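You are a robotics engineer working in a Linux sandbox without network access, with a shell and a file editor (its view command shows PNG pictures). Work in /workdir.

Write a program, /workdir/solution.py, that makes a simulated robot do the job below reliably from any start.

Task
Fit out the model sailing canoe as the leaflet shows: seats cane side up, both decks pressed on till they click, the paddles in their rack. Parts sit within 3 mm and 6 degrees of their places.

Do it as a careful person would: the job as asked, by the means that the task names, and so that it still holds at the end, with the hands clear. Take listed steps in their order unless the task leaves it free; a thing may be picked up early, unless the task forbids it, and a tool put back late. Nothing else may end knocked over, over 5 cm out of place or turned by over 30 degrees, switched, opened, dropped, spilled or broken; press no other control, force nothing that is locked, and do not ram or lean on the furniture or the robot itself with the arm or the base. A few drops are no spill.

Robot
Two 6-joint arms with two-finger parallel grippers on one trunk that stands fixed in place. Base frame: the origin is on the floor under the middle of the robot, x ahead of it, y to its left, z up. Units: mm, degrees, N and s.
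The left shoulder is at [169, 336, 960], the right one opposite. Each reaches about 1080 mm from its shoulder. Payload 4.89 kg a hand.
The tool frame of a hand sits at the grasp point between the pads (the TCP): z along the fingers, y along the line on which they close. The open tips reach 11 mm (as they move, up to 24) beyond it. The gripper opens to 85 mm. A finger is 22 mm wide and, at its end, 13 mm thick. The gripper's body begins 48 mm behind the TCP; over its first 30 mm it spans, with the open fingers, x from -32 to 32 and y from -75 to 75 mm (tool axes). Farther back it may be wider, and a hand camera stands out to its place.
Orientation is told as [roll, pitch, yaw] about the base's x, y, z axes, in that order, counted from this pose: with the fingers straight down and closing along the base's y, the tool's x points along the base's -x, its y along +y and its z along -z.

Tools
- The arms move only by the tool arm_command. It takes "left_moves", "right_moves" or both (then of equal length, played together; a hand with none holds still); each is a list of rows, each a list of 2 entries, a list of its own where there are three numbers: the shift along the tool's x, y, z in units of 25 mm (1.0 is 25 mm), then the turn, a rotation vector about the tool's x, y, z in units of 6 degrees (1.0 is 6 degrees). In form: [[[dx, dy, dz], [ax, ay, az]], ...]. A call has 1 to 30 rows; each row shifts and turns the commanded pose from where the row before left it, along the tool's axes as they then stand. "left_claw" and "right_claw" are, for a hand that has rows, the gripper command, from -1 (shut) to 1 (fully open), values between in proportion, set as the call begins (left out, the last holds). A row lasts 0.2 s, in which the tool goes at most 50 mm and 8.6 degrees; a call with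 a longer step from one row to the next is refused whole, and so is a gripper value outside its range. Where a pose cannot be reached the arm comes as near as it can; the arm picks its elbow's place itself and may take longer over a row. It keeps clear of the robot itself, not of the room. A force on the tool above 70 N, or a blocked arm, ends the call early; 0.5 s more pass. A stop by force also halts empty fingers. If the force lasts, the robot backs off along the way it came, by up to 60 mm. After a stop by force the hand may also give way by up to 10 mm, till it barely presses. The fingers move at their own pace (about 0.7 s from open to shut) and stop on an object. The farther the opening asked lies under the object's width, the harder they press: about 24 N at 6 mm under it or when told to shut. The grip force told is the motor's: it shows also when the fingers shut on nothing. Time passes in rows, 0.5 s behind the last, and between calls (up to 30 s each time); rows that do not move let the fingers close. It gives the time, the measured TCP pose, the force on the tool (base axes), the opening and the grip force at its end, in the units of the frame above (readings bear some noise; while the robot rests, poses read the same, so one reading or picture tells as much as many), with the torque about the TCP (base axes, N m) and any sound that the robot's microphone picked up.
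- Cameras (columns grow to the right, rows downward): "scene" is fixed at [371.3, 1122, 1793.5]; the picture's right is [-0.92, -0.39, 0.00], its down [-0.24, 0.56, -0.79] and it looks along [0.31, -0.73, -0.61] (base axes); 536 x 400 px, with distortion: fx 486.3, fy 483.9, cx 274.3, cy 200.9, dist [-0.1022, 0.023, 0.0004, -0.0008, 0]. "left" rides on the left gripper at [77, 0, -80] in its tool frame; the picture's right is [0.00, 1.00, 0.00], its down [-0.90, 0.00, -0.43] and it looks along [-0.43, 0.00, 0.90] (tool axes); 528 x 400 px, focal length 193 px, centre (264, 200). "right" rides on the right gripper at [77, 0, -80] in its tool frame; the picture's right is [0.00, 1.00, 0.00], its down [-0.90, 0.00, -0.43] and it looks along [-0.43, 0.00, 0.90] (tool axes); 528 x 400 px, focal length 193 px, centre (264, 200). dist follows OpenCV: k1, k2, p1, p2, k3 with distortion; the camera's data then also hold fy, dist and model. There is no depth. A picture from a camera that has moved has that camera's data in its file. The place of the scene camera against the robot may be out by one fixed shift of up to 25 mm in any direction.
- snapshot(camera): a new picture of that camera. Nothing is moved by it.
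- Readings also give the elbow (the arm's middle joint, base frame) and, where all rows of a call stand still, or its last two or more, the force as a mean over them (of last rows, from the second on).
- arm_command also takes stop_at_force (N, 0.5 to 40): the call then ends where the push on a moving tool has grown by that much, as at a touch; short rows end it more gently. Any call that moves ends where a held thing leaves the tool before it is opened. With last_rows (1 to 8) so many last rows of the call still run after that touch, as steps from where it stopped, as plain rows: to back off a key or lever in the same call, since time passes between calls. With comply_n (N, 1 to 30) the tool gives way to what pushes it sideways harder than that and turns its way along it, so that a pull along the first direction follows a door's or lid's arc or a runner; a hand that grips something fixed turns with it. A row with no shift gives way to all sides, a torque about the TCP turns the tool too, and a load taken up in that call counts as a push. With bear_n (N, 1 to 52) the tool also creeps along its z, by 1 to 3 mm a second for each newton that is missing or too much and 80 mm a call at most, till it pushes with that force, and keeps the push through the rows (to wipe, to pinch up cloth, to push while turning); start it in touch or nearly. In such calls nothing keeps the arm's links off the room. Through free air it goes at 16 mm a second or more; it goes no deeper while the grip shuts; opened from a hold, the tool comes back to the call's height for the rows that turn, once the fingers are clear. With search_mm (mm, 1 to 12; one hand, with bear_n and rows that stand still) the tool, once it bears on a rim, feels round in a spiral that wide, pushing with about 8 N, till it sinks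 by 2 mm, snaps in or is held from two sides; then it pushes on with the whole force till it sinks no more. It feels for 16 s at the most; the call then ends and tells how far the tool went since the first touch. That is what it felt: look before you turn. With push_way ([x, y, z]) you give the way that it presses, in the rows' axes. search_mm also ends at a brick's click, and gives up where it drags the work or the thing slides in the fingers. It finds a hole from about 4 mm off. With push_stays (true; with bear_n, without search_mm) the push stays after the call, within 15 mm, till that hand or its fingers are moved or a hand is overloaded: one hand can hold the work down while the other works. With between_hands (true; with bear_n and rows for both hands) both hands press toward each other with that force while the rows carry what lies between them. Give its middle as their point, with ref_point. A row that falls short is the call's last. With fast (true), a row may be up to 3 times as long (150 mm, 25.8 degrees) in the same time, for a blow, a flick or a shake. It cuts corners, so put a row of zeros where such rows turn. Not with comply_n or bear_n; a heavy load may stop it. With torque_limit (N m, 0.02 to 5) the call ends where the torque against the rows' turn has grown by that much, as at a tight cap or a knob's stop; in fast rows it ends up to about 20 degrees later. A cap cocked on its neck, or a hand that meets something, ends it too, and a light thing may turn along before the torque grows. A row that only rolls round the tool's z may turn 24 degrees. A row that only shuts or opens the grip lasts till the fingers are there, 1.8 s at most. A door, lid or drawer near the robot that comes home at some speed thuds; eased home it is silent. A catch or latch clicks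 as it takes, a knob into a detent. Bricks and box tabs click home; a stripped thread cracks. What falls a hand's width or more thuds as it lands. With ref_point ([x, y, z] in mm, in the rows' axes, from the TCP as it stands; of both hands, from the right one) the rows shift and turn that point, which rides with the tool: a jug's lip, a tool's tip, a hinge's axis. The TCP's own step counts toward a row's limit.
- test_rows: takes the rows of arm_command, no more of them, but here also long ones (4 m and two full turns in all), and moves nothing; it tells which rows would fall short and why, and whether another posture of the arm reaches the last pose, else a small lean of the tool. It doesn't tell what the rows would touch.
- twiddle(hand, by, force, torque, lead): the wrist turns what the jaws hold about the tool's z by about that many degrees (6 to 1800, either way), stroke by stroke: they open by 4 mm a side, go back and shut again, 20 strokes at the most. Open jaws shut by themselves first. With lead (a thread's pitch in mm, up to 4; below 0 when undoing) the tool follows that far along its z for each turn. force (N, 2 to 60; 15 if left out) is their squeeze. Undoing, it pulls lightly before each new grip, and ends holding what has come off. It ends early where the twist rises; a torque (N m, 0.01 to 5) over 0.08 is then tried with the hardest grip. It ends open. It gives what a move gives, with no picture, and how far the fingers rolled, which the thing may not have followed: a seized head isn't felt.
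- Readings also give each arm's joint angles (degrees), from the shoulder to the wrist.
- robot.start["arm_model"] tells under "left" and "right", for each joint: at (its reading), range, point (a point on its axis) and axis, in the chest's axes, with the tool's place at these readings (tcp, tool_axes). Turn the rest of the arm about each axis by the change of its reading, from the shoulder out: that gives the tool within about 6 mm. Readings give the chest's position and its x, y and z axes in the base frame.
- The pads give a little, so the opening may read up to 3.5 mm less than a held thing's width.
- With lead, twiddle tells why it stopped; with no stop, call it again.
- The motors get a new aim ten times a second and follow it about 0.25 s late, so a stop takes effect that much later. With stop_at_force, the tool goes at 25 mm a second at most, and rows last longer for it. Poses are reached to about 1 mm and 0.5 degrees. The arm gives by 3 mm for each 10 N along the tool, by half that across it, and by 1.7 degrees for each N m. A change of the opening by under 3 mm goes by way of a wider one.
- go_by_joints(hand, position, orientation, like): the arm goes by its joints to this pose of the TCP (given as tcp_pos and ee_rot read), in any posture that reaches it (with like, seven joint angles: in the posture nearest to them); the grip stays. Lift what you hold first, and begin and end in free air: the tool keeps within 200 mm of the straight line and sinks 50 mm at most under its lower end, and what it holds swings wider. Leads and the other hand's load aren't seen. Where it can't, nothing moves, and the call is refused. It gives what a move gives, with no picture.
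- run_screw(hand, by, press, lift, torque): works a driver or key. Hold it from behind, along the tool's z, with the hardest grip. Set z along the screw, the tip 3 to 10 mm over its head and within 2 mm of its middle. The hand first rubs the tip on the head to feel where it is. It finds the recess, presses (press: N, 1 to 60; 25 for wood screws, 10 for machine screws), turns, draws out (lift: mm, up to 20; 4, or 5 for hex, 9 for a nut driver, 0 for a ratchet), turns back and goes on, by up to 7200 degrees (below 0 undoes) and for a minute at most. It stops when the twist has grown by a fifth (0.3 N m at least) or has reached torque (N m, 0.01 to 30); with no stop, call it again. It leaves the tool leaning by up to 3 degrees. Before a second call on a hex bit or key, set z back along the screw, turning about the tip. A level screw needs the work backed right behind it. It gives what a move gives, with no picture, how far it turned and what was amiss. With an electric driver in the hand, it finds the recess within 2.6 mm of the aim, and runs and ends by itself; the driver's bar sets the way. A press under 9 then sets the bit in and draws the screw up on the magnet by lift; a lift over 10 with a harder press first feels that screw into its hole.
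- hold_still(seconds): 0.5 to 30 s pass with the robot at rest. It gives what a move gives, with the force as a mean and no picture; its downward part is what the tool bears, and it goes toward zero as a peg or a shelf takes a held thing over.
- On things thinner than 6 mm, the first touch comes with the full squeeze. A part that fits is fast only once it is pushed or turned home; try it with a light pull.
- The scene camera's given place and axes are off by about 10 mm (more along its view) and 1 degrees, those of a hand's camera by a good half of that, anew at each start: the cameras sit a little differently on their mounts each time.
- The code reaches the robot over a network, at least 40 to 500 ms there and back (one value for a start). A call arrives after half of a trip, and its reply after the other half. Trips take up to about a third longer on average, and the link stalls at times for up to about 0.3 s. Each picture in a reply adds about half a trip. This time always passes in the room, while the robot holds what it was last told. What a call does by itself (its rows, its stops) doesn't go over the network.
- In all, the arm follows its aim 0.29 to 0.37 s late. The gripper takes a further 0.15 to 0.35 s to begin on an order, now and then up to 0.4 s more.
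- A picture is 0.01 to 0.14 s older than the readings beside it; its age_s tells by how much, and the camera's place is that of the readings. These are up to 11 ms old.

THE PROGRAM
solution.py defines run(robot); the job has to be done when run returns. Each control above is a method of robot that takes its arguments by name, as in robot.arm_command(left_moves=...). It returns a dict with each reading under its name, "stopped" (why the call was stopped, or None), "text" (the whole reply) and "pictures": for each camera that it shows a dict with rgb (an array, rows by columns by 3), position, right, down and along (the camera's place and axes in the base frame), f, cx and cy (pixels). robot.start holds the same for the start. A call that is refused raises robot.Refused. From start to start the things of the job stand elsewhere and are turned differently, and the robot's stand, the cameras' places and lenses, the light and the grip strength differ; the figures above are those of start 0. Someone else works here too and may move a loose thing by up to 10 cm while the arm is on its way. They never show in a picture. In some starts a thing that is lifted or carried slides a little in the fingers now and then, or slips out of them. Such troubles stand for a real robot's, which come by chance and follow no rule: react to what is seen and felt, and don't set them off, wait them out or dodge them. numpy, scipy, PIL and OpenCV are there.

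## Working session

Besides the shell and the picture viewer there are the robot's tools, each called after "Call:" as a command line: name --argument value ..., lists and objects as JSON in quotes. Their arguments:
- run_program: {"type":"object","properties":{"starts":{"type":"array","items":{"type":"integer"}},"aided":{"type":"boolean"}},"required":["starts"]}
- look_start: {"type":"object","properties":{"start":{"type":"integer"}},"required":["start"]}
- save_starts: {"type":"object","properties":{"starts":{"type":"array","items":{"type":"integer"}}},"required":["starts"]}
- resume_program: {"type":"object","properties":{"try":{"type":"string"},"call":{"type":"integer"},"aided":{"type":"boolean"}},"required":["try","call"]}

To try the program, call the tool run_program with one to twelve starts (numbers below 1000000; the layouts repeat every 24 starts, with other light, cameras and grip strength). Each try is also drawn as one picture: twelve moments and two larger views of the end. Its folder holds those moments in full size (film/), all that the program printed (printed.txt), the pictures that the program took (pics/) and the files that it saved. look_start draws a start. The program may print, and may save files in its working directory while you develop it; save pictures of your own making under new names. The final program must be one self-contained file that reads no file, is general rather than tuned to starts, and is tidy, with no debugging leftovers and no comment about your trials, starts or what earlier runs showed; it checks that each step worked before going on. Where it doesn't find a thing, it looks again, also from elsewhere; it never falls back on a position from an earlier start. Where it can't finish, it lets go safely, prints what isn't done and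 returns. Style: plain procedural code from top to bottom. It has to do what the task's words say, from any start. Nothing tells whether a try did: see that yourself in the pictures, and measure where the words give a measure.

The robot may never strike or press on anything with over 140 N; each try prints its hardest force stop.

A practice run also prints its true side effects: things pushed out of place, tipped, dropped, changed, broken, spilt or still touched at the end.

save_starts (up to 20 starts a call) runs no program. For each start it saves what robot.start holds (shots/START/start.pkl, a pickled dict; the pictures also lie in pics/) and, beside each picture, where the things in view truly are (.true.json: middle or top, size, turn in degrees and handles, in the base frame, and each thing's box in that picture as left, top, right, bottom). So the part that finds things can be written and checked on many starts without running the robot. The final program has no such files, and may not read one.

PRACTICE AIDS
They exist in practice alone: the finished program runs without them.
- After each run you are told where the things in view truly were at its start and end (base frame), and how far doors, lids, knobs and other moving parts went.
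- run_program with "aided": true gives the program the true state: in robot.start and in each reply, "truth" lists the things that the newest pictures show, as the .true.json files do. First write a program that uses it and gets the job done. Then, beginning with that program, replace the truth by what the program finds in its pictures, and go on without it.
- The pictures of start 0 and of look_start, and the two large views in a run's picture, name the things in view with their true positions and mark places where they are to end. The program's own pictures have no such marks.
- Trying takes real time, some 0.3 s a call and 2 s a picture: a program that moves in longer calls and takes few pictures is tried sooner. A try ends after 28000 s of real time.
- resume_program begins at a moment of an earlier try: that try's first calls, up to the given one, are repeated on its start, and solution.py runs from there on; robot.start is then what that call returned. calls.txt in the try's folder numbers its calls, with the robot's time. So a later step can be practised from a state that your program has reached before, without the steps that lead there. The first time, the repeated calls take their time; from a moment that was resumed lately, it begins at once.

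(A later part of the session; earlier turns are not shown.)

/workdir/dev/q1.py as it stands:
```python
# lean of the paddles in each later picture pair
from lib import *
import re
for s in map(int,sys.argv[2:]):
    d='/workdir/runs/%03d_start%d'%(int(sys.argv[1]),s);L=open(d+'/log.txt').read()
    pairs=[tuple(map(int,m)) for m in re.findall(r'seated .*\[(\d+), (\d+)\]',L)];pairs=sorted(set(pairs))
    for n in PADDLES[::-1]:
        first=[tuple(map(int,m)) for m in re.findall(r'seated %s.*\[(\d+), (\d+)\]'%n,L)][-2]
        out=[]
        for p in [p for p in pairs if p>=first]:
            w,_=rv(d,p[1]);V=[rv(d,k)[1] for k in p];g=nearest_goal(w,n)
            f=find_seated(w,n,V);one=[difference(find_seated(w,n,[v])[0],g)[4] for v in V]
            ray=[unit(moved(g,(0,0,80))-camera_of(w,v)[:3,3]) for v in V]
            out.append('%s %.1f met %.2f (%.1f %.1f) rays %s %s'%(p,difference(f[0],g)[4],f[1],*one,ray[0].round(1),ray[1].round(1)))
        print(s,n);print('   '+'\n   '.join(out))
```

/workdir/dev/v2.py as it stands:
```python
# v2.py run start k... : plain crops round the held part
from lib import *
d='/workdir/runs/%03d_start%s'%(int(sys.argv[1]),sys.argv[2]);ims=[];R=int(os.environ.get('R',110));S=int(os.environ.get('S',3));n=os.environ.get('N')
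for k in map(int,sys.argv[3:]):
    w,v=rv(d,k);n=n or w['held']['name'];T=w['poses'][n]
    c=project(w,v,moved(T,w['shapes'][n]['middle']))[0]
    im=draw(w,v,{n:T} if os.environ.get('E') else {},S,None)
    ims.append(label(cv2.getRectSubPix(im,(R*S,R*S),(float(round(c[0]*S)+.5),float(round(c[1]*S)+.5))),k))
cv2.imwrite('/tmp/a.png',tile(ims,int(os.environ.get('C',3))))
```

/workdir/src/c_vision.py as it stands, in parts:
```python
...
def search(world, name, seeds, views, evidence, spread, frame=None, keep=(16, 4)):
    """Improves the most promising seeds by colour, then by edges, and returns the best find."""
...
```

```bash
cd /workdir; sed -n '/survey/,/===== floor board/p' runs/027_start102/log.txt | cut -c1-260 | grep -v " near [^f]" | head -50; echo; sed -n '/===== floor board/,/===== short seat/p' runs/027_start109/log.txt | cut -c1-260 | grep -v " near [^s]" | grep -v "near stern" | head -70
```

```text
[  84  539 p16] survey: missing []
[ 144  604 p19] near floor board [1005.8 -344.4  745.9] hd 56 tilt 0 moved 1.6/0.9 met 0.81 col 0.88 [16, 17, 18]
[ 144  606 p19] plan floor board ('right', 'cost 3.1 w 26 open 38', array([1003.5, -348.1,  770.2,   20.1,  -13. , -123.7]), 'to', array([698.2, -35.6, 808.8, -24. ,   0. ,  89.9]), 'tip 0')
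[ 167  648 p22]    grip share 0.95/445 change [-0.4 -0.   0.1 -0.   0.2  0. ] met 0.85
[ 167  648 p22] take floor board gap 26.0
[ 172  659 p22]    ! right [] ['heard: thud', 'stopped in row 8 (right hand): the held thing left the tool; the commanded pose is now the measured one'] gap 0.2 [1003.8, -347.6, 881.4]
[ 172  659 p22] ** travel failed right [698.2 -36.5 842.4] [1003.8 -347.6  881.4]
[ 172  659 p22] ** insert failed
[ 174  663 p22] ** DROPPED floor board [1002.6 -347.1  954.4]
[ 208  777 p30] hull True (array([698.2, -39.9, 740.5]), np.float64(-0.07)) [array([-1.7,  2.8, -3.4, -0.2, -0.2,  0.1]), array([  4.4,  -3.6, -12.4,   0.1,  -0.2,   0.3])]
[ 208  814 p30] near fore paddle [ 898.3 -340.1  746.2] hd 0 tilt 2 moved 0.7/0.6 met 0.82 col 0.63 [22, 23, 24, 25]
[ 252  897 p33] near floor board [ 981.5 -324.   745.6] hd -112 tilt 0 moved 0.1/4.0 met 0.81 col 0.98 [30, 31, 32, 22]
[ 252  897 p33] ** fallen floor board found (array([ 981.5, -324. ,  745.6]), [0.0, 0.0, 1.0]) truth None
[ 252  897 p33] survey: missing []
[ 285  952 p36] near floor board [ 982.  -324.2  745.1] hd -112 tilt 0 moved 0.7/0.1 met 0.80 col 0.88 [33, 34, 35]
[ 285  956 p36] plan floor board ('right', 'cost 4.5 w 26 open 38', array([ 990.9, -302. ,  768.8,   11.1,   -4.6, -112. ]), 'to', array([698.3, -16. , 808.1,  12. ,  -0. , -90.1]), 'tip 0')
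[ 313 1052 p38] ** no route right [ 990.1 -301.8  870.9] [ 990.1 -301.8  800.9]
[ 320 1055 p38]    ! right ['stop_at_force'] ['stopped in row 1 (right hand): the held thing left the tool; the commanded pose is now the measured one'] gap 0.1 [990.1, -301.8, 800.6]
[ 320 1077 p38] ** no route right [ 990.1 -301.8  870.9] [ 990.1 -301.8  800.6]
[ 320 1077 p38] ** DROPPED floor board [ 990.1 -301.8  800.6]
[ 320 1077 p38] ** take failed floor board gap 0.1
[ 320 1111 p38] ** no route right [ 400. -600. 1080.] [ 990.1 -301.8  800.6]
[ 381 1176 p46] hull True (array([698.2, -39.9, 740.5]), np.float64(-0.07)) [array([-1.7,  2.8, -3.4, -0.2, -0.2,  0.1]), array([  4.4,  -3.6, -12.4,   0.1,  -0.2,   0.3])]
[ 381 1246 p46] near fore paddle [ 897.8 -340.1  746.3] hd 0 tilt 2 moved 0.5/0.4 met 0.81 col 0.64 [38, 39, 40, 41]
[ 426 1368 p49] near floor board [ 982.6 -319.4  745.8] hd 74 tilt 0 moved 0.2/4.4 met 0.79 col 0.98 [46, 47, 48, 38]
[ 426 1368 p49] ** fallen floor board found (array([ 982.6, -319.4,  745.8]), [0.0, -0.0, 1.0]) truth None
[ 426 1368 p49] survey: missing []
[ 466 1408 p52] near floor board [ 983.2 -319.4  745.1] hd 74 tilt 0 moved 0.9/0.2 met 0.78 col 0.88 [49, 50, 51]
[ 466 1411 p52] plan floor board ('right', 'cost 5.8 w 26 open 38', array([ 992.6, -286. ,  769.5,   23.3,   -6.3, -105.6]), 'to', array([698.2, -74.6, 808.8, -24. ,   0. ,  89.9]), 'tip 0')
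[ 493 1442 p55]    grip share 0.96/492 change [ 0.4 -0.1 -0.4 -0.3  0.1  0.3] met 0.67
[ 493 1442 p55] take floor board gap 25.8
[ 518 1478 p56]    grip share 0.54/499 change [-1.   0.  -0.2  0.2 -0.   0. ] met 0.52
[ 518 1478 p56]    aim [-0.1  0.5  0.1 -0.  -0.   0. ]
[ 521 1483 p57]    grip share 0.93/465 change [-0.3  0.3  0.2 -0.1  0.1  0. ] met 0.53
[ 521 1483 p57]    aim [-0.2  0.6  0.  -0.  -0.   0. ]
[ 531 1493 p57]    bear 3 off [ 0.  -0.   0.5  0.1  0.2  0. ] F [-0.29, -0.43, 2.1]
[ 531 1497 p58]    home share 0.88/474
[ 537 1501 p58] insert
[ 546 1512 p60] seated floor board [ 0.4 -0.   0.1 -0.1 -0.  -0.6] met 0.78 col 0.70 [58, 59]
[ 546 1512 p60] ===== floor board

[ 219  794 p27] ===== floor board
[ 237  827 p30] near short seat [881.3 439.3 747.1] hd -123 tilt 14 moved 0.7/1.6 met 0.77 col 0.83 [27, 28, 29]
[ 237  830 p30] plan short seat ('left', 'cost 2.5 w 26 open 38', array([878. , 445.6, 771.8,   2.7, -18.2,  58.7]), 'to', array([701.5, 122.1, 838.7,   0. , -12. ,   0. ]), 'tip 0')
[ 258  858 p33]    grip share 0.94/469 change [-0.3  0.1 -0.1 -0.1  0.6  0.2] met 0.71
[ 258  858 p33] take short seat gap 25.9
[ 263  864 p33]    ! left [] ['heard: thud', 'stopped in row 13 (left hand): the held thing left the tool; the commanded pose is now the measured one'] gap 0.1 [752.7, 258.1, 894.5]
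[ 263  864 p33] ** travel failed left [700.6 122.2 865.8] [752.7 258.1 894.5]
[ 263  864 p33] ** insert failed
[ 266  870 p33] ** DROPPED short seat [753.2 257.8 965.9]
[ 299  934 p41] hull True (array([698. ,  10.1, 740.2]), np.float64(0.03)) [array([ 2.8,  1. , 11.4, -0.1,  0.3, -0.1]), array([-3.6,  2.1, -2.2,  0. , -0.4,  0.2])]
[ 350 1115 p44] near short seat [750.5 206.  744.7] hd 103 tilt 180 moved 0.5/24.9 met 0.70 col 0.81 [41, 42, 43, 33]
[ 350 1115 p44] ** fallen short seat found (array([750.5, 206. , 744.7]), [0.0, -0.0, -1.0]) truth None
[ 350 1115 p44] survey: missing []
[ 393 1154 p47] near short seat [750.8 205.7 744. ] hd 102 tilt 180 moved 0.8/0.7 met 0.74 col 0.86 [44, 45, 46]
[ 393 1155 p47] ** side short seat [-0.0, 0.0, -1.0] [0, np.float32(-1.0)]
[ 393 1155 p47] plan short seat None
[ 393 1284 p47] plan short seat ('left', 'cost 0.4 w 26 open 38', array([751.3, 203.6, 721.2, 163.9,  36.1, -77.3]), 'to', array([695.9, 122.1, 836. ,   0. , -12. ,   0. ]), 'tip 0')
[ 393 1284 p47] plan short seat ('left', 'cost 14.3 w 63 open 69', array([758.8, 208.9, 765.2, -11.1,  34.4,  10.8]), 'to', array([879.4,  29.6, 765.7, -43.9,   3.6, -93.7]), 'tip 100')
[ 446 1325 p48] ** take failed short seat gap 69.2
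[ 481 1371 p56] hull True (array([698. ,  10.1, 740.2]), np.float64(0.03)) [array([ 2.8,  1. , 11.4, -0.1,  0.3, -0.1]), array([-3.6,  2.1, -2.2,  0. , -0.4,  0.2])]
[ 532 1471 p59] near short seat [753.  194.6 744.7] hd -81 tilt 0 moved 0.1/3.4 met 0.71 col 0.78 [56, 57, 58, 48]
[ 532 1471 p59] ** fallen short seat found (array([753. , 194.6, 744.7]), [-0.0, 0.0, 1.0]) truth None
[ 532 1471 p59] survey: missing []
[ 569 1497 p62] near short seat [753.4 194.5 743.8] hd -81 tilt 0 moved 1.0/0.4 met 0.63 col 0.90 [59, 60, 61]
[ 569 1497 p62] ** side short seat [0.0, 0.0, -1.0] [0, np.float32(-1.0)]
[ 569 1498 p62] plan short seat None
[ 569 1606 p62] plan short seat None
[ 569 1610 p62] ** plan drag short seat ('left', array([753.4, 196.2, 772.9, -20. ,  -0. ,   0. ]), array([-4.9, 24.5,  0. ]))
[ 618 1640 p62]    bear 3 off [ 55.7 184.4 -34.3  -6.3  25.   86.4] F [-0.4, -0.11, 3.04]
[ 625 1647 p62] ** drag short seat True
[ 646 1675 p65] near short seat [748.7 219.2 743.9] hd -81 tilt 180 moved 0.3/0.2 met 0.76 col 0.89 [62, 63, 64]
[ 646 1675 p65] ** side short seat [0.0, -0.0, -1.0] [0, np.float32(-1.0)]
[ 646 1675 p65] plan short seat None
[ 646 1679 p65] plan short seat ('left', 'cost 0.4 w 26 open 38', array([ 748.4,  221.3,  721.1, -166.1,  -25.7,  -81.3]), 'to', array([700.1, 122.1, 836. ,   0. ,  12. ,   0. ]), 'tip 0')
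[ 646 1679 p65] plan short seat ('left', 'cost 10.4 w 26 open 32', array([743.7, 251.5, 765.2, -47.5,  -7.5,  98.9]), 'to', array([858. ,  41.4, 794.4, -62. ,   0. , -90. ]), 'tip 70')
[ 684 1715 p68]    grip share 0.89/484 change [ 0.5  0.2  0.3 -0.4  0.   0.3] met 0.86
[ 684 1715 p68] take short seat gap 26.2
[ 711 1741 p68] set down [858.   10.1 771. ]
[ 738 1766 p71] near short seat [857.4  36.8 743.7] hd -90 tilt 0 moved 39.3/70.1 met 0.69 col 0.81 [68, 69, 70]
[ 738 1767 p71] plan short seat ('left', 'cost 0.4 w 26 open 38', array([857.4,  39. , 766.4, -12.3,  -0.1,  90.2]), 'to', array([700.1, 122.1, 836. ,   0. ,  12. ,   0. ]), 'tip 0')
[ 770 1797 p74]    grip share 0.97/482 change [-0.2  0.3  0.  -0.1 -0.1  0.4] met 0.79
[ 770 1797 p74] take short seat gap 26.0
[ 777 1807 p75]    grip share 0.82/486 change [-0.1 -0.1  0.1 -0.  -0.1 -0. ] met 0.78
[ 777 1808 p75]    aim [-0.1 -1.3 -0.1 -0.   0.  -0.1]
[ 780 1813 p76]    grip share 0.98/487 change [ 0.1  0.  -0.3 -0.   0.   0. ] met 0.80
[ 780 1813 p76]    aim [ 0.  -1.4 -0.1 -0.  -0.  -0. ]
[ 791 1825 p76]    bear 3 off [ 0.3 -0.3  0.   0.3  0.1 -0. ] F [-0.16, 0.1, 0.99]
[ 791 1828 p77]    home share 0.98/491
[ 798 1833 p77] insert
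[ 805 1843 p79] seated short seat [ 0.  -1.8  0.3  0.  -0.2 -0.1] met 0.79 col 0.78 [77, 78]
[ 805 1843 p79] ===== short seat
```

```bash
cd /workdir/dev; export OMP_NUM_THREADS=1 OPENBLAS_NUM_THREADS=1; python3 q1.py 27 105 102 110 109 | cut -c1-60; N="bow deck" E=1 S=4 R=120 python3 v2.py 27 106 80 81 82 83 84 100
```

```text
105 aft paddle
   (108, 109) -1.3 met 0.65 (-1.0 -1.4) rays [ 0.1  0.6 -0.8
   (118, 119) -2.2 met 0.74 (-2.3 -2.1) rays [ 0.4  0.3 -0.9
   (120, 121) -2.3 met 0.78 (-2.3 -2.1) rays [ 0.2  0.  -1. 
   (130, 131) -2.2 met 0.75 (-1.8 -2.3) rays [ 0.5  0.5 -0.7
   (140, 141) -1.8 met 0.79 (-2.3 -2.7) rays [ 0.5  0.  -0.9
   (142, 143) -2.8 met 0.79 (-2.8 -2.8) rays [ 0.2  0.6 -0.7
105 fore paddle
   (120, 121) -1.0 met 0.79 (-1.1 -0.9) rays [ 0.2 -0.4 -0.9
   (130, 131) -1.3 met 0.76 (-0.6 -1.4) rays [ 0.5  0.4 -0.8
   (140, 141) -0.6 met 0.76 (-0.0 -0.6) rays [ 0.4 -0.3 -0.8
   (142, 143) -1.2 met 0.81 (-1.8 -1.2) rays [ 0.2  0.5 -0.8
102 aft paddle
   (130, 131) 1.3 met 0.77 (1.2 1.3) rays [ 0.1  0.5 -0.8] [
   (140, 141) 1.3 met 0.69 (1.5 0.8) rays [ 0.5  0.3 -0.9] [
   (142, 143) 1.5 met 0.79 (1.5 1.5) rays [ 0.2 -0.1 -1. ] [
   (152, 153) 1.8 met 0.73 (-0.8 1.8) rays [ 0.5  0.5 -0.7] 
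   (162, 163) 1.3 met 0.81 (1.4 1.7) rays [ 0.5  0.  -0.9] [
   (164, 165) 1.7 met 0.80 (0.0 1.7) rays [ 0.2  0.6 -0.7] [
102 fore paddle
   (142, 143) 1.5 met 0.82 (1.5 1.4) rays [ 0.2 -0.5 -0.9] [
   (152, 153) 1.2 met 0.77 (1.6 1.2) rays [ 0.5  0.3 -0.8] [
   (162, 163) 1.2 met 0.81 (0.0 1.2) rays [ 0.4 -0.3 -0.8] [
   (164, 165) 1.7 met 0.79 (1.7 1.6) rays [ 0.2  0.5 -0.8] [
110 aft paddle
   (106, 107) 1.5 met 0.75 (1.3 1.6) rays [ 0.2  0.5 -0.8] [
   (116, 117) 1.5 met 0.75 (1.5 1.6) rays [ 0.5  0.3 -0.8] [
   (118, 119) 1.7 met 0.73 (1.7 1.7) rays [ 0.2 -0.1 -1. ] [
   (128, 129) 1.6 met 0.82 (1.7 1.7) rays [ 0.5  0.5 -0.7] [
   (138, 139) 2.7 met 0.74 (1.0 1.5) rays [ 0.5 -0.1 -0.9] [
   (140, 141) 1.9 met 0.66 (0.0 1.9) rays [ 0.2  0.6 -0.7] [
110 fore paddle
   (118, 119) -1.1 met 0.74 (-1.2 -1.0) rays [ 0.2 -0.5 -0.9
   (128, 129) -1.5 met 0.81 (-1.1 -1.5) rays [ 0.5  0.4 -0.8
   (138, 139) -0.7 met 0.74 (0.0 -0.7) rays [ 0.5 -0.4 -0.8]
   (140, 141) -1.2 met 0.81 (-1.3 -1.0) rays [ 0.2  0.5 -0.8
109 aft paddle
   (138, 139) 1.3 met 0.72 (1.3 1.0) rays [ 0.1  0.5 -0.9] [
   (148, 149) 1.0 met 0.72 (1.4 1.0) rays [ 0.5  0.3 -0.8] [
   (150, 151) 1.0 met 0.73 (1.2 1.0) rays [ 0.2 -0.  -1. ] [
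   (160, 161) 1.1 met 0.83 (1.2 1.1) rays [ 0.5  0.5 -0.7] [
   (170, 171) 1.8 met 0.79 (1.0 1.2) rays [ 0.5 -0.  -0.9] [
   (172, 173) 0.8 met 0.80 (-2.8 0.8) rays [ 0.2  0.6 -0.7] 
109 fore paddle
   (150, 151) -1.2 met 0.72 (-1.1 -1.2) rays [ 0.2 -0.4 -0.9
   (160, 161) -1.4 met 0.79 (-1.1 -1.6) rays [ 0.5  0.4 -0.8
   (170, 171) -1.2 met 0.75 (0.0 -1.2) rays [ 0.4 -0.4 -0.8]
   (172, 173) -1.3 met 0.76 (-1.2 -1.2) rays [ 0.2  0.5 -0.8
```

View /tmp/a.png

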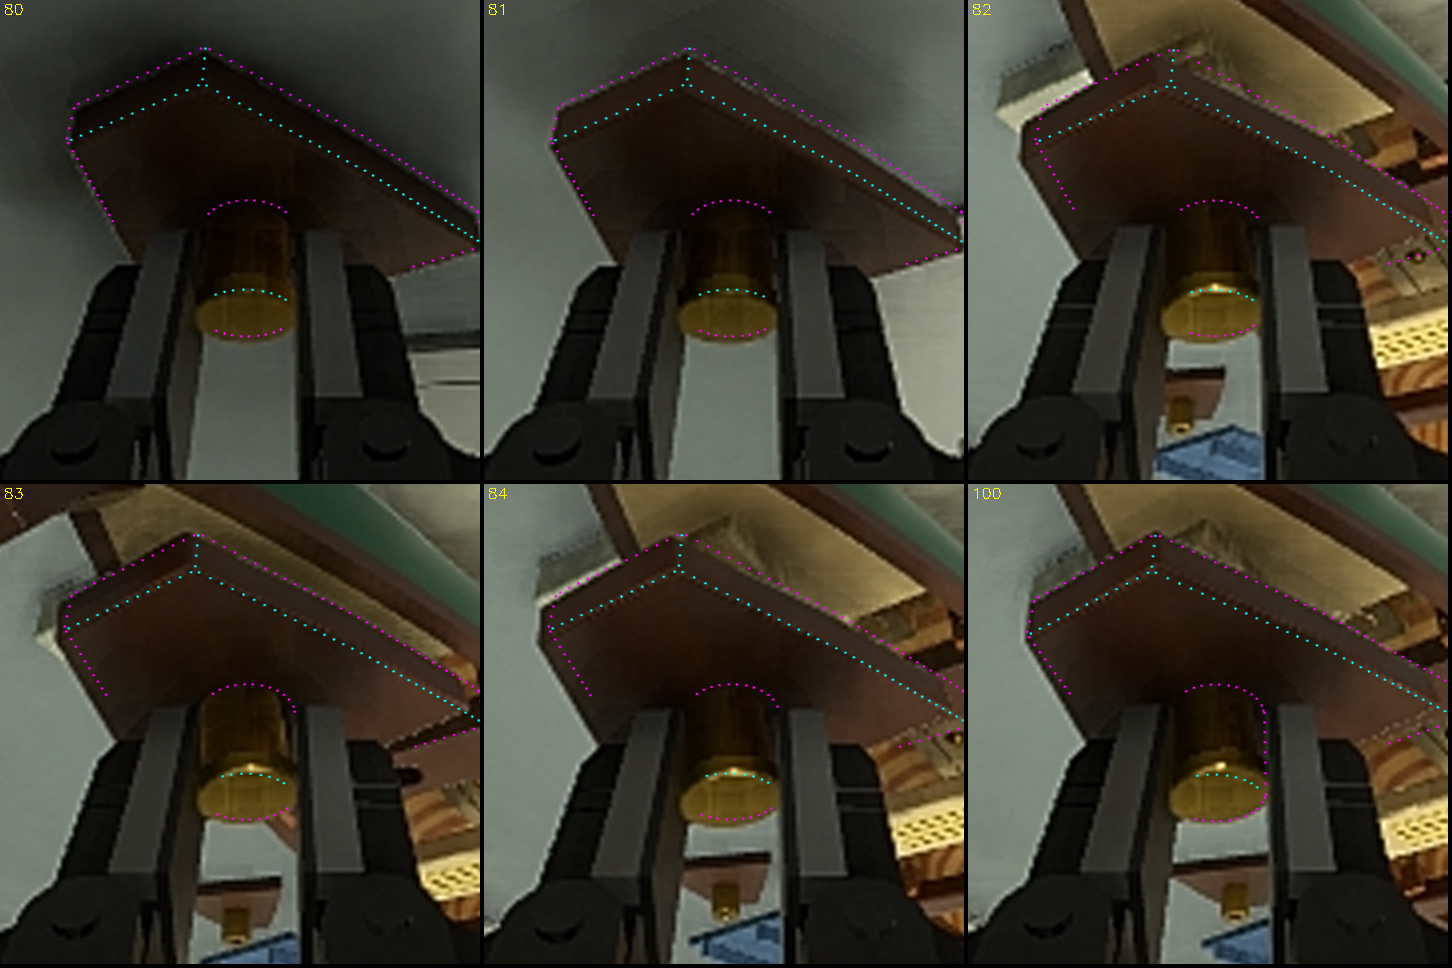

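```bash
cd /workdir; python3 - <<'E'
import glob,re,collections
R=collections.defaultdict(list)
for f in sorted(glob.glob('runs/02[0-7]_*/log.txt')):
    if '024_' in f: continue
    n=None;c=0
    for l in open(f):
        m=re.search(r'\] take (.*) gap',l)
        if m: n=m.group(1);c=0
        if 'not home' in l or 'aim None' in l: c+=1
        if l.rstrip().endswith('] insert'): R[n].append(c)
        if 'insert failed' in l and c: R[n].append(-c)
for n,v in R.items(): print(n,sorted(collections.Counter(v).items()))
E
sed -n '/\[1031/,/===== bow deck/p' runs/027_start106/log.txt | cut -c1-200 | grep -v " near [^b]" | head -30
```

```text
floor board [(-5, 1), (0, 47)]
short seat [(0, 44), (1, 2), (2, 1)]
yoke [(0, 47)]
long seat [(0, 44), (1, 1)]
mast thwart [(-21, 2), (-5, 1), (0, 36), (1, 3), (2, 3), (4, 1), (6, 1)]
bow deck [(-21, 1), (0, 43)]
stern deck [(0, 43)]
aft paddle [(0, 43)]
fore paddle [(0, 43)]
mast [(-4, 1), (0, 42), (1, 1)]
pennant [(-13, 2), (0, 38), (1, 3), (2, 1), (3, 1)]
[1031 2117 p124] ** insert failed
[1040 2127 p124]    ! right ['stop_at_force'] ['stopped in row 13 (right hand): the force on the tool changed by as much as was asked; the commanded pose now '] gap 15.3 [873.8, 15.8, 783.3]
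[1044 2130 p124] set down [878.1  21.8 741.1]
[1080 2163 p132] hull True (array([698.1,  59.8, 741.3]), np.float64(0.06)) [array([-4.2,  1.9, -8. , -0.2,  0.5, -0.1]), array([4.5, 4. , 5.5, 0.1, 0.5, 0.2])]
[1080 2167 p132] near block [ 887.2 -250.2  740.9] hd -96 tilt 0 moved 0.2/0.1 met 0.81 col 0.90 [124, 125, 126, 127]
[1080 2171 p132] near bow deck [879.4  22.1 741.6] hd -97 tilt 0 moved 6.4/7.4 met 0.87 col 0.83 [124, 125, 126, 127]
[1080 2179 p132] survey: missing []
[1104 2195 p134] near bow deck [879.5  22.1 741.4] hd -98 tilt 0 moved 0.3/0.0 met 0.78 col 0.76 [132, 133]
[1104 2195 p134] plan bow deck ('left', 'cost 0.3 w 16 open 28', array([877.5,  22.5, 777.3,  -1.7, -11.8,  -7.5]), 'to', array([ 696.1, -117.2,  851.2,    0. ,  -12. ,    0.1]), 'tip 0')
[1127 2216 p137]    grip share 0.76/481 change [-0.1 -0.  -0.   0.  -0.2 -0.6] met 0.81
[1127 2216 p137] take bow deck gap 15.8
[1132 2222 p138]    grip share 0.51/481 SLID [ 0.4 -0.   0.4  0.  -0.  -0. ] change [-0.2 -0.6 -0.4 -0.5  0.  -2.4] met 0.50
[1132 2222 p138]    aim [-0.3  0.  -0.   0.  -0.  -0. ]
[1135 2227 p139]    grip share 0.65/468 change [-0.2  0.1 -0.1 -0.2  0.  -1.2] met 0.49
[1135 2227 p139]    aim [-0.   0.1 -0.  -0.   0.   0. ]
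[1146 2238 p139]    bear 3 off [-0.2  0.1  1.1  0.2 -0.3  0.1] F [2.7, 1.4, 2.21]
[1148 2242 p139]    ! left ['bear_n'] ['heard: snap'] gap 15.8 [694.8, -117.0, 848.8]
[1148 2242 p139]    bear 6 off [ 0.1 -0.5 -0.4  0.1 -0.4  0.1] F [1.96, 1.41, 5.14]
[1151 2246 p139]    bear 2 off [ 0.1 -0.5 -0.4  0.1 -0.3  0.1] F [3.07, 1.15, 2.21]
[1151 2246 p139]    home 
[1156 2250 p139] insert
[1162 2256 p141] seated bow deck [-0.1  0.  -0.7  0.3 -1.   0.1] met 0.57 col 0.65 [139, 140]
[1162 2256 p141] ===== bow deck
```

```bash
cd /workdir; ls; cat build.sh; wc -l src/*.py; ls runs | tail -5
```

```text
__pycache__
build.sh
dev
old
pics
runs
shots
show_truth.py
solution.py
src
start0
tab.py
#!/bin/sh
cd /workdir
cat src/[a-y]_*.py > solution.py
[ "$1" = dev ] && cat dev/wrap.py >> solution.py
[ -n "$2" ] && cat "$2" >> solution.py
python3 -m py_compile solution.py && wc -l solution.py
   210 src/a_geometry.py
   161 src/b_models.py
   336 src/c_vision.py
   269 src/d_arms.py
   364 src/e_finding.py
   226 src/f_planning.py
   395 src/g_job.py
  1961 total
027_start107
027_start108
027_start109
027_start110
027_start111
```

```bash
cd /workdir; cat src/g_job.py
```

```text
# ---------------------------------------------------------------- watching the held part

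SLIGHTLY = np.array([1, 1, 0.4, 0.5, 0.5, 1.5])
JUST_TAKEN = np.array([1.0, 0.5, 0.5, 0.7, 1.0, 0.7])
CARRIED = np.array([0.3, 0.2, 0.2, 0.15, 0.25, 0.2])
SLIDING = np.array([1, 0, 1, 0, 0, 0])
ALONG_PADS = np.array([1, 0, 1, 0, 1, 0])


def still_held(world):
    """Whether the fingers still close on the part; if not, it counts as fallen and the hand rises clear of it."""
    held = world["held"]
    if held and gap_of(world, held["hand"]) < held["width"] - 2.5:
        tool, world["held"] = tool_of(world, held["hand"]), None
        world["fallen"][held["name"]] = tool @ held["pose"]
        world["poses"].pop(held["name"], None)
        go(world, held["hand"], shift(z=70) @ tool)
    return world["held"] is not None


def pads_of(view):
    """The frame between the pads: they close along its y, and its z points down as nearly as it can."""
    pads = view["tool"] @ shift(z=finger_tip(view["gap"]) - 5)
    return pads @ turn("y", np.degrees(np.arctan2(-pads[2, 0], -pads[2, 2])))


def rolling(world):
    """How much more freely the held part turns about the upright than a flat one would."""
    return np.eye(6)[5] * (world["held"]["name"] in (*DECKS, *LEANS))


def contours(view):
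    """For each pixel, the direction of the picture's edge there as a vector of twice the angle; short where it is faint."""
    logs = cv2.GaussianBlur(np.log(view["rgb"] + 12), (0, 0), 0.8)
    right, down = cv2.Sobel(logs, -1, 1, 0), cv2.Sobel(logs, -1, 0, 1)
    vectors = np.dstack([(right ** 2 - down ** 2).sum(2), (2 * right * down).sum(2)])
    return vectors / (np.linalg.norm(vectors, axis=2, keepdims=True) + 0.1)


def note_marks(world, view):
    """Notes the edges and the grain that the view shows on the held part, to tell later whether it has slid."""
    held, camera, vectors = world["held"], camera_of(world, view), contours(view)
    shape, pose = world["shapes"][held["name"]], view["tool"] @ held["pose"]
    mask, corners = np.zeros_like(view["free"]), project(world, view, moved(pose, shape["corners"]))[0]
    for solid in shape["solids"]:
        cv2.fillConvexPoly(mask, cv2.convexHull(corners[solid].round().astype(np.int32)), 1)
    spots = np.argwhere(mask * cv2.erode(view["free"], np.ones((3, 3))) * (np.linalg.norm(vectors, axis=2) > 0.3))[:, ::-1]
    spots = spots[::len(spots) // 500 + 1]
    cloud = moved(pose, shape["cloud"])
    pixels, local = project(world, view, cloud[~hidden_by(shape, pose, camera[:3, 3], cloud)])
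    depths = local[cKDTree(pixels).query(spots)[1], 2:]
    points = moved(camera, np.c_[(spots - view["centre"]) / view["f"] * depths, depths])
    seen = in_sight(world, view, points, [held["name"]])
    held["marks"] = moved(inverse(pose), points[seen]), sample(vectors, spots[seen]), inverse(camera) @ pose


def follow_marks(world, view):
    """The held part's pose in a later view, and the share of its marks that is met there.

    Between the pads it can only slide, which it mostly does downward, and swing; a round handle may also roll.
    """
    points, vectors, relative = world["held"]["marks"]
    pads, image = pads_of(view), contours(view)
    before, finds = camera_of(world, view) @ relative, []
    for ways, wariness in ((SLIDING, 0), (ALONG_PADS + 2 * rolling(world), 0.06)):
        best = before
        for scale, count in ((3, 1500), (2, 500), (1, 300), (0.5, 200), (0.25, 100), (0.12, 100)):
            poses = np.array([best, *scattered(world, np.tile(best, (count, 1, 1)), scale * ways, pads)])
            pixels = project(world, view, points @ poses[:, :3, :3].transpose(0, 2, 1) + poses[:, None, :3, 3])[0]
            met = (sample(image, pixels) * vectors).sum((1, 2)) / ((vectors ** 2).sum() + 2)
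            slides = poses @ inverse(before) @ pads - pads
            scores = met - np.linalg.norm(slides[:, :3, 3] * (0.02, 0.02, 0.004), axis=1) - 0.85 * np.linalg.norm(slides[:, :3, 0], axis=1)
            best = poses[scores.argmax()]
        finds.append((scores.max() - wariness, best, met[scores.argmax()]))
    return max(finds, key=lambda found: found[0])[1:]


def measure_grip(world, spread):
    """Looks how the held part sits in the fingers. Returns the picture, or None if the part can't be made out."""
    held = world["held"]
    view = look(world, held["hand"])
    pose, share = follow_marks(world, view)
    pose, met = fit_edges(world, held["name"], pose, [view], spread + rolling(world), pads_of(view), reaches=(4, 3, 2, 2))
    if share < 0.2 and met < 0.6:
        return None
    world["poses"][held["name"]], held["pose"] = pose, inverse(view["tool"]) @ pose
    note_marks(world, view)
    return view


# ---------------------------------------------------------------- moving parts

# Where a part is tried, from its aim, if it doesn't sink in: along the pads and across them.
FEELING_ROUND = [(0, 0)] + [(side * along, side * across) for along, across in
                            ((0.7, 0), (0, 0.6), (1.5, 0), (0.8, 0.8), (0.8, -0.8), (2.3, 0), (0, 1.4), (1.7, 0.9), (1.7, -0.9), (3.1, 0))
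                            for side in (1, -1)]
HEAVIEST_PART = 0.7


def let_go(world):
    """Opens the fingers a little and lifts them off the part."""
    held, world["held"] = world["held"], None
    tool = tool_of(world, held["hand"])
    pose = world["poses"][held["name"]] = tool @ held["pose"]
    if held["name"] in world["fallen"] or pose[2, 2] < 0.9:
        world["fallen"][held["name"]] = pose
    command(world, held["hand"], [STILL] * 4, held["opening"])
    glide(world, held["hand"], rising(tool, HOVER), 4)


def lower(world, target):
    """Lowers the held part till it touches or the tool is at the target, and lets go."""
    if still_held(world):
        glide(world, world["held"]["hand"], target, 2.5, stop_at_force=3)
    if still_held(world):
        let_go(world)


def set_down(world, goal):
    """Lays the held part at a pose on the table, or as near to it as the fingers allow. Returns whether the hand is free."""
    held = world["held"]
    target = goal @ inverse(held["pose"])
    target[2, 3] += max(0, world["table"] + 1 - lowest(target[None], held["width"], load_of(world, held["hand"]))[0])
    if (np.isfinite(strain(world, held["hand"], target[None])[0] + crowding(target, held["width"], held["opening"], obstacles(world, [held["name"]])))
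            and travel(world, held["hand"], rising(target, HOVER))):
        lower(world, target)
    return not still_held(world)


def put_aside(world):
    """Frees the hand, if it still holds a part: that goes to a free spot, or else back where it came from."""
    if still_held(world):
        name = world["held"]["name"]
        spots = free_spots(world, name)
        goals = [goal for angle in RIGHTING + ANYHOW for spot in spots for goal in tipped(world, name, spot, [angle])]
        any(set_down(world, goal) for goal in goals + [world["held"]["from"]])


def seems_moved(world, name, view):
    """Whether a last look at a part shows it to be no longer where it was; not so if it has been found there again."""
    pose, evidence = world["poses"][name], evidence_for(world, name, [view])
    if apart(pose, world["doubted"])[0] < 2:
        return False
    here = refined(world, name, pose, [view], evidence, SLIGHTLY)
    seeds = scattered(world, np.tile(pose, (400, 1, 1)), np.array([10, 10, 0, 0, 0, 6]))
    other = search(world, name, seeds, [view], evidence, np.array([2, 2, 0.1, 0.1, 0.1, 2]), keep=(4, 2))
    return merit(here) < 0.6 or merit(other) > merit(here) + 0.15 and apart(other[0], pose)[0] > 3


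def take(world, name, plan, views):
    """Grips a part as planned and lifts it. Returns whether it is well held."""
    hand = plan["hand"]
    if not travel(world, hand, rising(world["poses"][name] @ plan["grip"], HOVER), plan["opening"]):
        return False
    view = look(world, hand)
    if seems_moved(world, name, view):
        world["doubted"] = world["poses"][name]
        return False
    pose = world["poses"][name] = fit_edges(world, name, world["poses"][name], [*views, view], SLIGHTLY, reaches=(3, 2, 2))[0]
    target = pose @ plan["grip"]
    target[2, 3] += max(0, world["table"] + 1 - lowest(target[None], plan["width"])[0])
    glide(world, hand, rising(target, HOVER - 8))
    if glide(world, hand, target, 3, stop_at_force=4):
        if name in IN_BLOCK and lowest(target[None], plan["width"])[0] < world["table"] + 2.5:
            bear_down(world, hand, 2, target[2, 3] - 2)
        left_over = difference(inverse(tool_of(world, hand)) @ target, np.eye(4)) * ALONG_PADS
        command(world, hand, [STILL] * 4, 0)
        if abs(gap_of(world, hand) - plan["width"]) < 2.5:
            world["held"] = {"name": name, "hand": hand, "pose": nudged(np.eye(4), left_over) @ inverse(target) @ pose,
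                             "width": plan["width"], "opening": min(plan["width"] + 8, plan["opening"]), "from": pose, "clicked": False}
            return lift(world, target)
        command(world, hand, [STILL] * 4, plan["opening"])
    world["missed"].append(target)
    glide(world, hand, rising(target, HOVER))
    return False


def lift(world, grip):
    """Lifts the part that has just been gripped, or lets it be if it sticks or brings more along. Returns whether it is well held."""
    held = world["held"]
    hand, name, start = held["hand"], held["name"], held["from"]
    world["put in"].discard(name)
    note_marks(world, look(world, hand))
    if name in IN_BLOCK and start[2, 2] > 0.99:
        # A part that leans in its hole binds there.
        grip = levelled(start, (0, 0, 8)) @ inverse(start) @ grip
        glide(world, hand, grip, 1.5, stop_at_force=3)
    free = still_held(world) and glide(world, hand, rising(grip, max(HOVER, PLACES[name][1] + 8)), 4, stop_at_force=10)
    if not free or name in IN_BLOCK and weight_on(world, hand) > HEAVIEST_PART:
        lower(world, grip)
    return still_held(world) and measure_grip(world, JUST_TAKEN) is not None


def aim(world, place):
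    """Looks at the held part and at the hull. Returns the part's goal, or None if the part can't be made out."""
    view = measure_grip(world, CARRIED)
    if view is None:
        return None
    hull, met = fit_edges(world, "hull", world["poses"]["hull"], [view], [0.4, 0.4, 0.15, 0.03, 0.03, 0.1])
    if met < 0.55:
        return None
    if apart(hull, world["poses"]["hull"])[0] > 1.5:
        move_hull(world, hull)
    return hull @ place


def feel_length(world, goal):
    """A tall part that bears while its foot should still be over the rim of its place has slid down by that much."""
    if still_held(world) and world["held"]["name"] in IN_BLOCK:
        held, tool = world["held"], tool_of(world, world["held"]["hand"])
        slid = (tool @ held["pose"])[2, 3] - goal[2, 3] - PLACES[held["name"]][1]
        if 1.5 < slid < 12:
            held["pose"] = inverse(tool) @ shift(z=-slid) @ tool @ held["pose"]
            note_marks(world, look(world, held["hand"]))


def press_home(world, goal):
    """Lowers the held part till it bears; feels a plank into its place, presses a deck till it clicks. Returns whether it went home."""
    held = world["held"]
    hand, name, seat = held["hand"], held["name"], (goal @ inverse(held["pose"]))[2, 3]
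    bear_down(world, hand, 3, seat + 0.8)
    if name in PLANKS and still_held(world) and tool_of(world, hand)[2, 3] > seat + 2.5:
        command(world, hand, [STILL] * 5, bear_n=4, search_mm=2, push_way=downward(world, hand))
        bear_down(world, hand, 3, seat + 0.8)
    if not still_held(world):
        return False
    if name in DECKS:
        for force in (6, 14):
            if not held["clicked"] and tool_of(world, hand)[2, 3] < seat + 3:
                bear_down(world, hand, force, seat)
                bear_down(world, hand, 2, seat)
        return still_held(world) and held["clicked"]
    pose, share = follow_marks(world, look(world, hand))
    step = difference(pose, goal)
    if name in IN_BLOCK:
        feel_length(world, goal)
        return tool_of(world, hand)[2, 3] < seat + 6.5 and np.linalg.norm(step[3:5]) < 8
    return share > 0.2 and -8 < step[2] < 1.6 and np.linalg.norm(step[3:]) < 3


def hover(world, place, offset):
    """Brings the held part, by sight, to just over its place in the hull. Returns its goal, or None if that fails."""
    held = world["held"]
    depth, across = PLACES[held["name"]][1], tool_of(world, held["hand"])[:3, 1]
    for height in (depth + 4, depth + 2.5):
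        goal = aim(world, place) if still_held(world) else None
        if goal is None:
            return None
        over = shift(*offset @ np.array([np.cross(across, (0, 0, 1)), across])[:, :2], height) @ goal @ inverse(held["pose"])
        if not glide(world, held["hand"], over, stop_at_force=4):
            feel_length(world, goal)
            return None
    settle(world, held["hand"], over, held["pose"][:3, 3])
    return goal if still_held(world) else None


def insert(world, goal):
    """Carries the held part to its place and sets it in. Returns whether it went home."""
    held, mishaps = world["held"], 0
    hand, name, depth = held["hand"], held["name"], PLACES[held["name"]][1]
    place = inverse(world["poses"]["hull"]) @ goal
    for offset in FEELING_ROUND:
        above = shift(z=depth + 22) @ world["poses"]["hull"] @ place @ inverse(held["pose"])
        if not travel(world, hand, above):
            break
        goal = hover(world, place, offset)
        if goal is not None and press_home(world, goal):
            if name in LEANS:
                glide(world, hand, leaning(name, goal, (0, LEANS[name])) @ world["commanded"][hand], 1.5, stop_at_force=3)
            if not still_held(world):
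                break
            world["put in"].add(name)
            world["fallen"].pop(name, None)
            let_go(world)
            return True
        if still_held(world):
            glide(world, hand, shift(z=max(above[2, 3] - tool_of(world, hand)[2, 3], 1)) @ world["commanded"][hand], 3, stop_at_force=10)
        mishaps += goal is None
        if not still_held(world) or mishaps > 3:
            break
        if goal is None and mishaps == 2:
            survey(world)
    return False


# ---------------------------------------------------------------- the job

def drag(world, name):
    """Draws a part that can't be gripped toward more room, with the shut finger tips pressed on it. Returns whether that was done."""
    plan = plan_dragging(world, name)
    if not (plan and travel(world, plan["hand"], shift(z=HOVER) @ plan["touch"], 0)):
        return False
    hand = plan["hand"]
    glide(world, hand, shift(z=4) @ plan["touch"], 3, stop_at_force=2)
    bear_down(world, hand, 3, plan["touch"][2, 3] - 6)
    glide(world, hand, shift(*plan["way"]) @ world["commanded"][hand], 2, bear_n=4, push_way=downward(world, hand))
    world["poses"][name] = world["fallen"][name] = shift(*plan["way"]) @ world["poses"][name]
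    return glide(world, hand, shift(z=HOVER) @ world["commanded"][hand], 4)


def move_part(world, name, views):
    """Takes a part to its place; if it can't be gripped well, it or what lies on it goes to a freer spot. Returns whether that worked."""
    part = lying_on(world, name) or name
    if part == name:
        plan = plan_fitting(world, name, world["poses"][name])
        if plan:
            return take(world, name, plan, views) and insert(world, plan["goal"])
    else:
        views = locate(world, part)
        if lying_on(world, name) != part:
            return True
    plan = views and plan_shifting(world, part)
    if plan:
        return take(world, part, plan, views) and set_down(world, plan["goal"])
    return views and drag(world, part)


def stand_upright(world, name):
    """A paddle that leans in its slot is pushed on till its foot is at the other wall, and then tipped back to rest on that one.

    Returns whether it had to be touched.
    """
    goal = nearest_goal(world, name)
    lean = np.degrees(world["poses"][name][:3, 2] @ goal[:3, 1])
    plan = abs(lean) > 1.6 and plan_fitting(world, name, goal)
    if not (plan and plan["width"] < 10 and travel(world, plan["hand"], rising(goal @ plan["grip"], HOVER), plan["width"] + 24)):
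        return False
    hand, target = plan["hand"], goal @ plan["grip"]
    if glide(world, hand, target, 3, stop_at_force=2):
        for push in (12 + 5.5, -12 - 1.5, 0):
            glide(world, hand, shift(*goal[:3, 1] * np.sign(lean) * push) @ target, 1, stop_at_force=1.5)
    glide(world, hand, rising(target, HOVER), 4)
    world["poses"][name] = goal
    return True


def fit_part(world, name):
    """Works on a part till it is seen to sit in its place. Returns whether it does."""
    touches = 0
    for _ in range(12):
        views = locate(world, name)
        if views and in_place(world, name, world["poses"][name]):
            if name in PADDLES and touches < 2 and stand_upright(world, name):
                touches += 1
                continue
            world["fitted"].append(name)
            return True
        if not views or HELD_IN_BY.get(name) in world["fitted"]:
            break
        if not move_part(world, name, views):
            put_aside(world)
            if world["held"]:
                break
            survey(world)
    return False


def check_canoe(world):
    """Looks the canoe over; a part that no longer seems to be in its place doesn't count as fitted."""
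    views = close_views(world, "hull") or overview(world)
    for name in list(world["fitted"]):
        pose, met, _ = find_seated(world, name, views)
        if met < 0.3 or not in_place(world, name, pose):
            world["fitted"].remove(name)


def withdraw(world):
    """Lets go of whatever is still held, on what lies below it, and takes both hands away."""
    put_aside(world)
    if world["held"]:
        tool = tool_of(world, world["held"]["hand"])
        lower(world, shift(z=world["table"] - lowest(tool[None], world["held"]["width"], load_of(world, world["held"]["hand"]))[0]) @ tool)
    for hand in SIDES:
        go(world, hand, parking(hand))


def run(robot):
    world = {"robot": robot, "reading": robot.start, "chest": np.array(robot.start["chest position"]), "table": TABLE_HEIGHT,
             "random": np.random.default_rng(0), "shapes": build_shapes(), "mount": {hand: np.eye(4) for hand in SIDES},
             "poses": {}, "held": None, "doubted": np.eye(4), "missed": [], "fallen": {}, "put in": set(), "fitted": []}
    world["commanded"] = {hand: tool_of(world, hand) for hand in SIDES}
    try:
        survey(world)
        if "hull" in world["poses"] and all(fit_part(world, name) for name in PLACES):
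            check_canoe(world)
            for name in [name for name in PLACES if name not in world["fitted"]]:
                if not world["held"]:
                    fit_part(world, name)
    except robot.Refused as refusal:
        print("A call was refused:", refusal)
    withdraw(world)
    missing = [name for name in PLACES if name not in world["fitted"]]
    print("Not fitted: " + ", ".join(missing) if missing else "The canoe is fitted out.")
```

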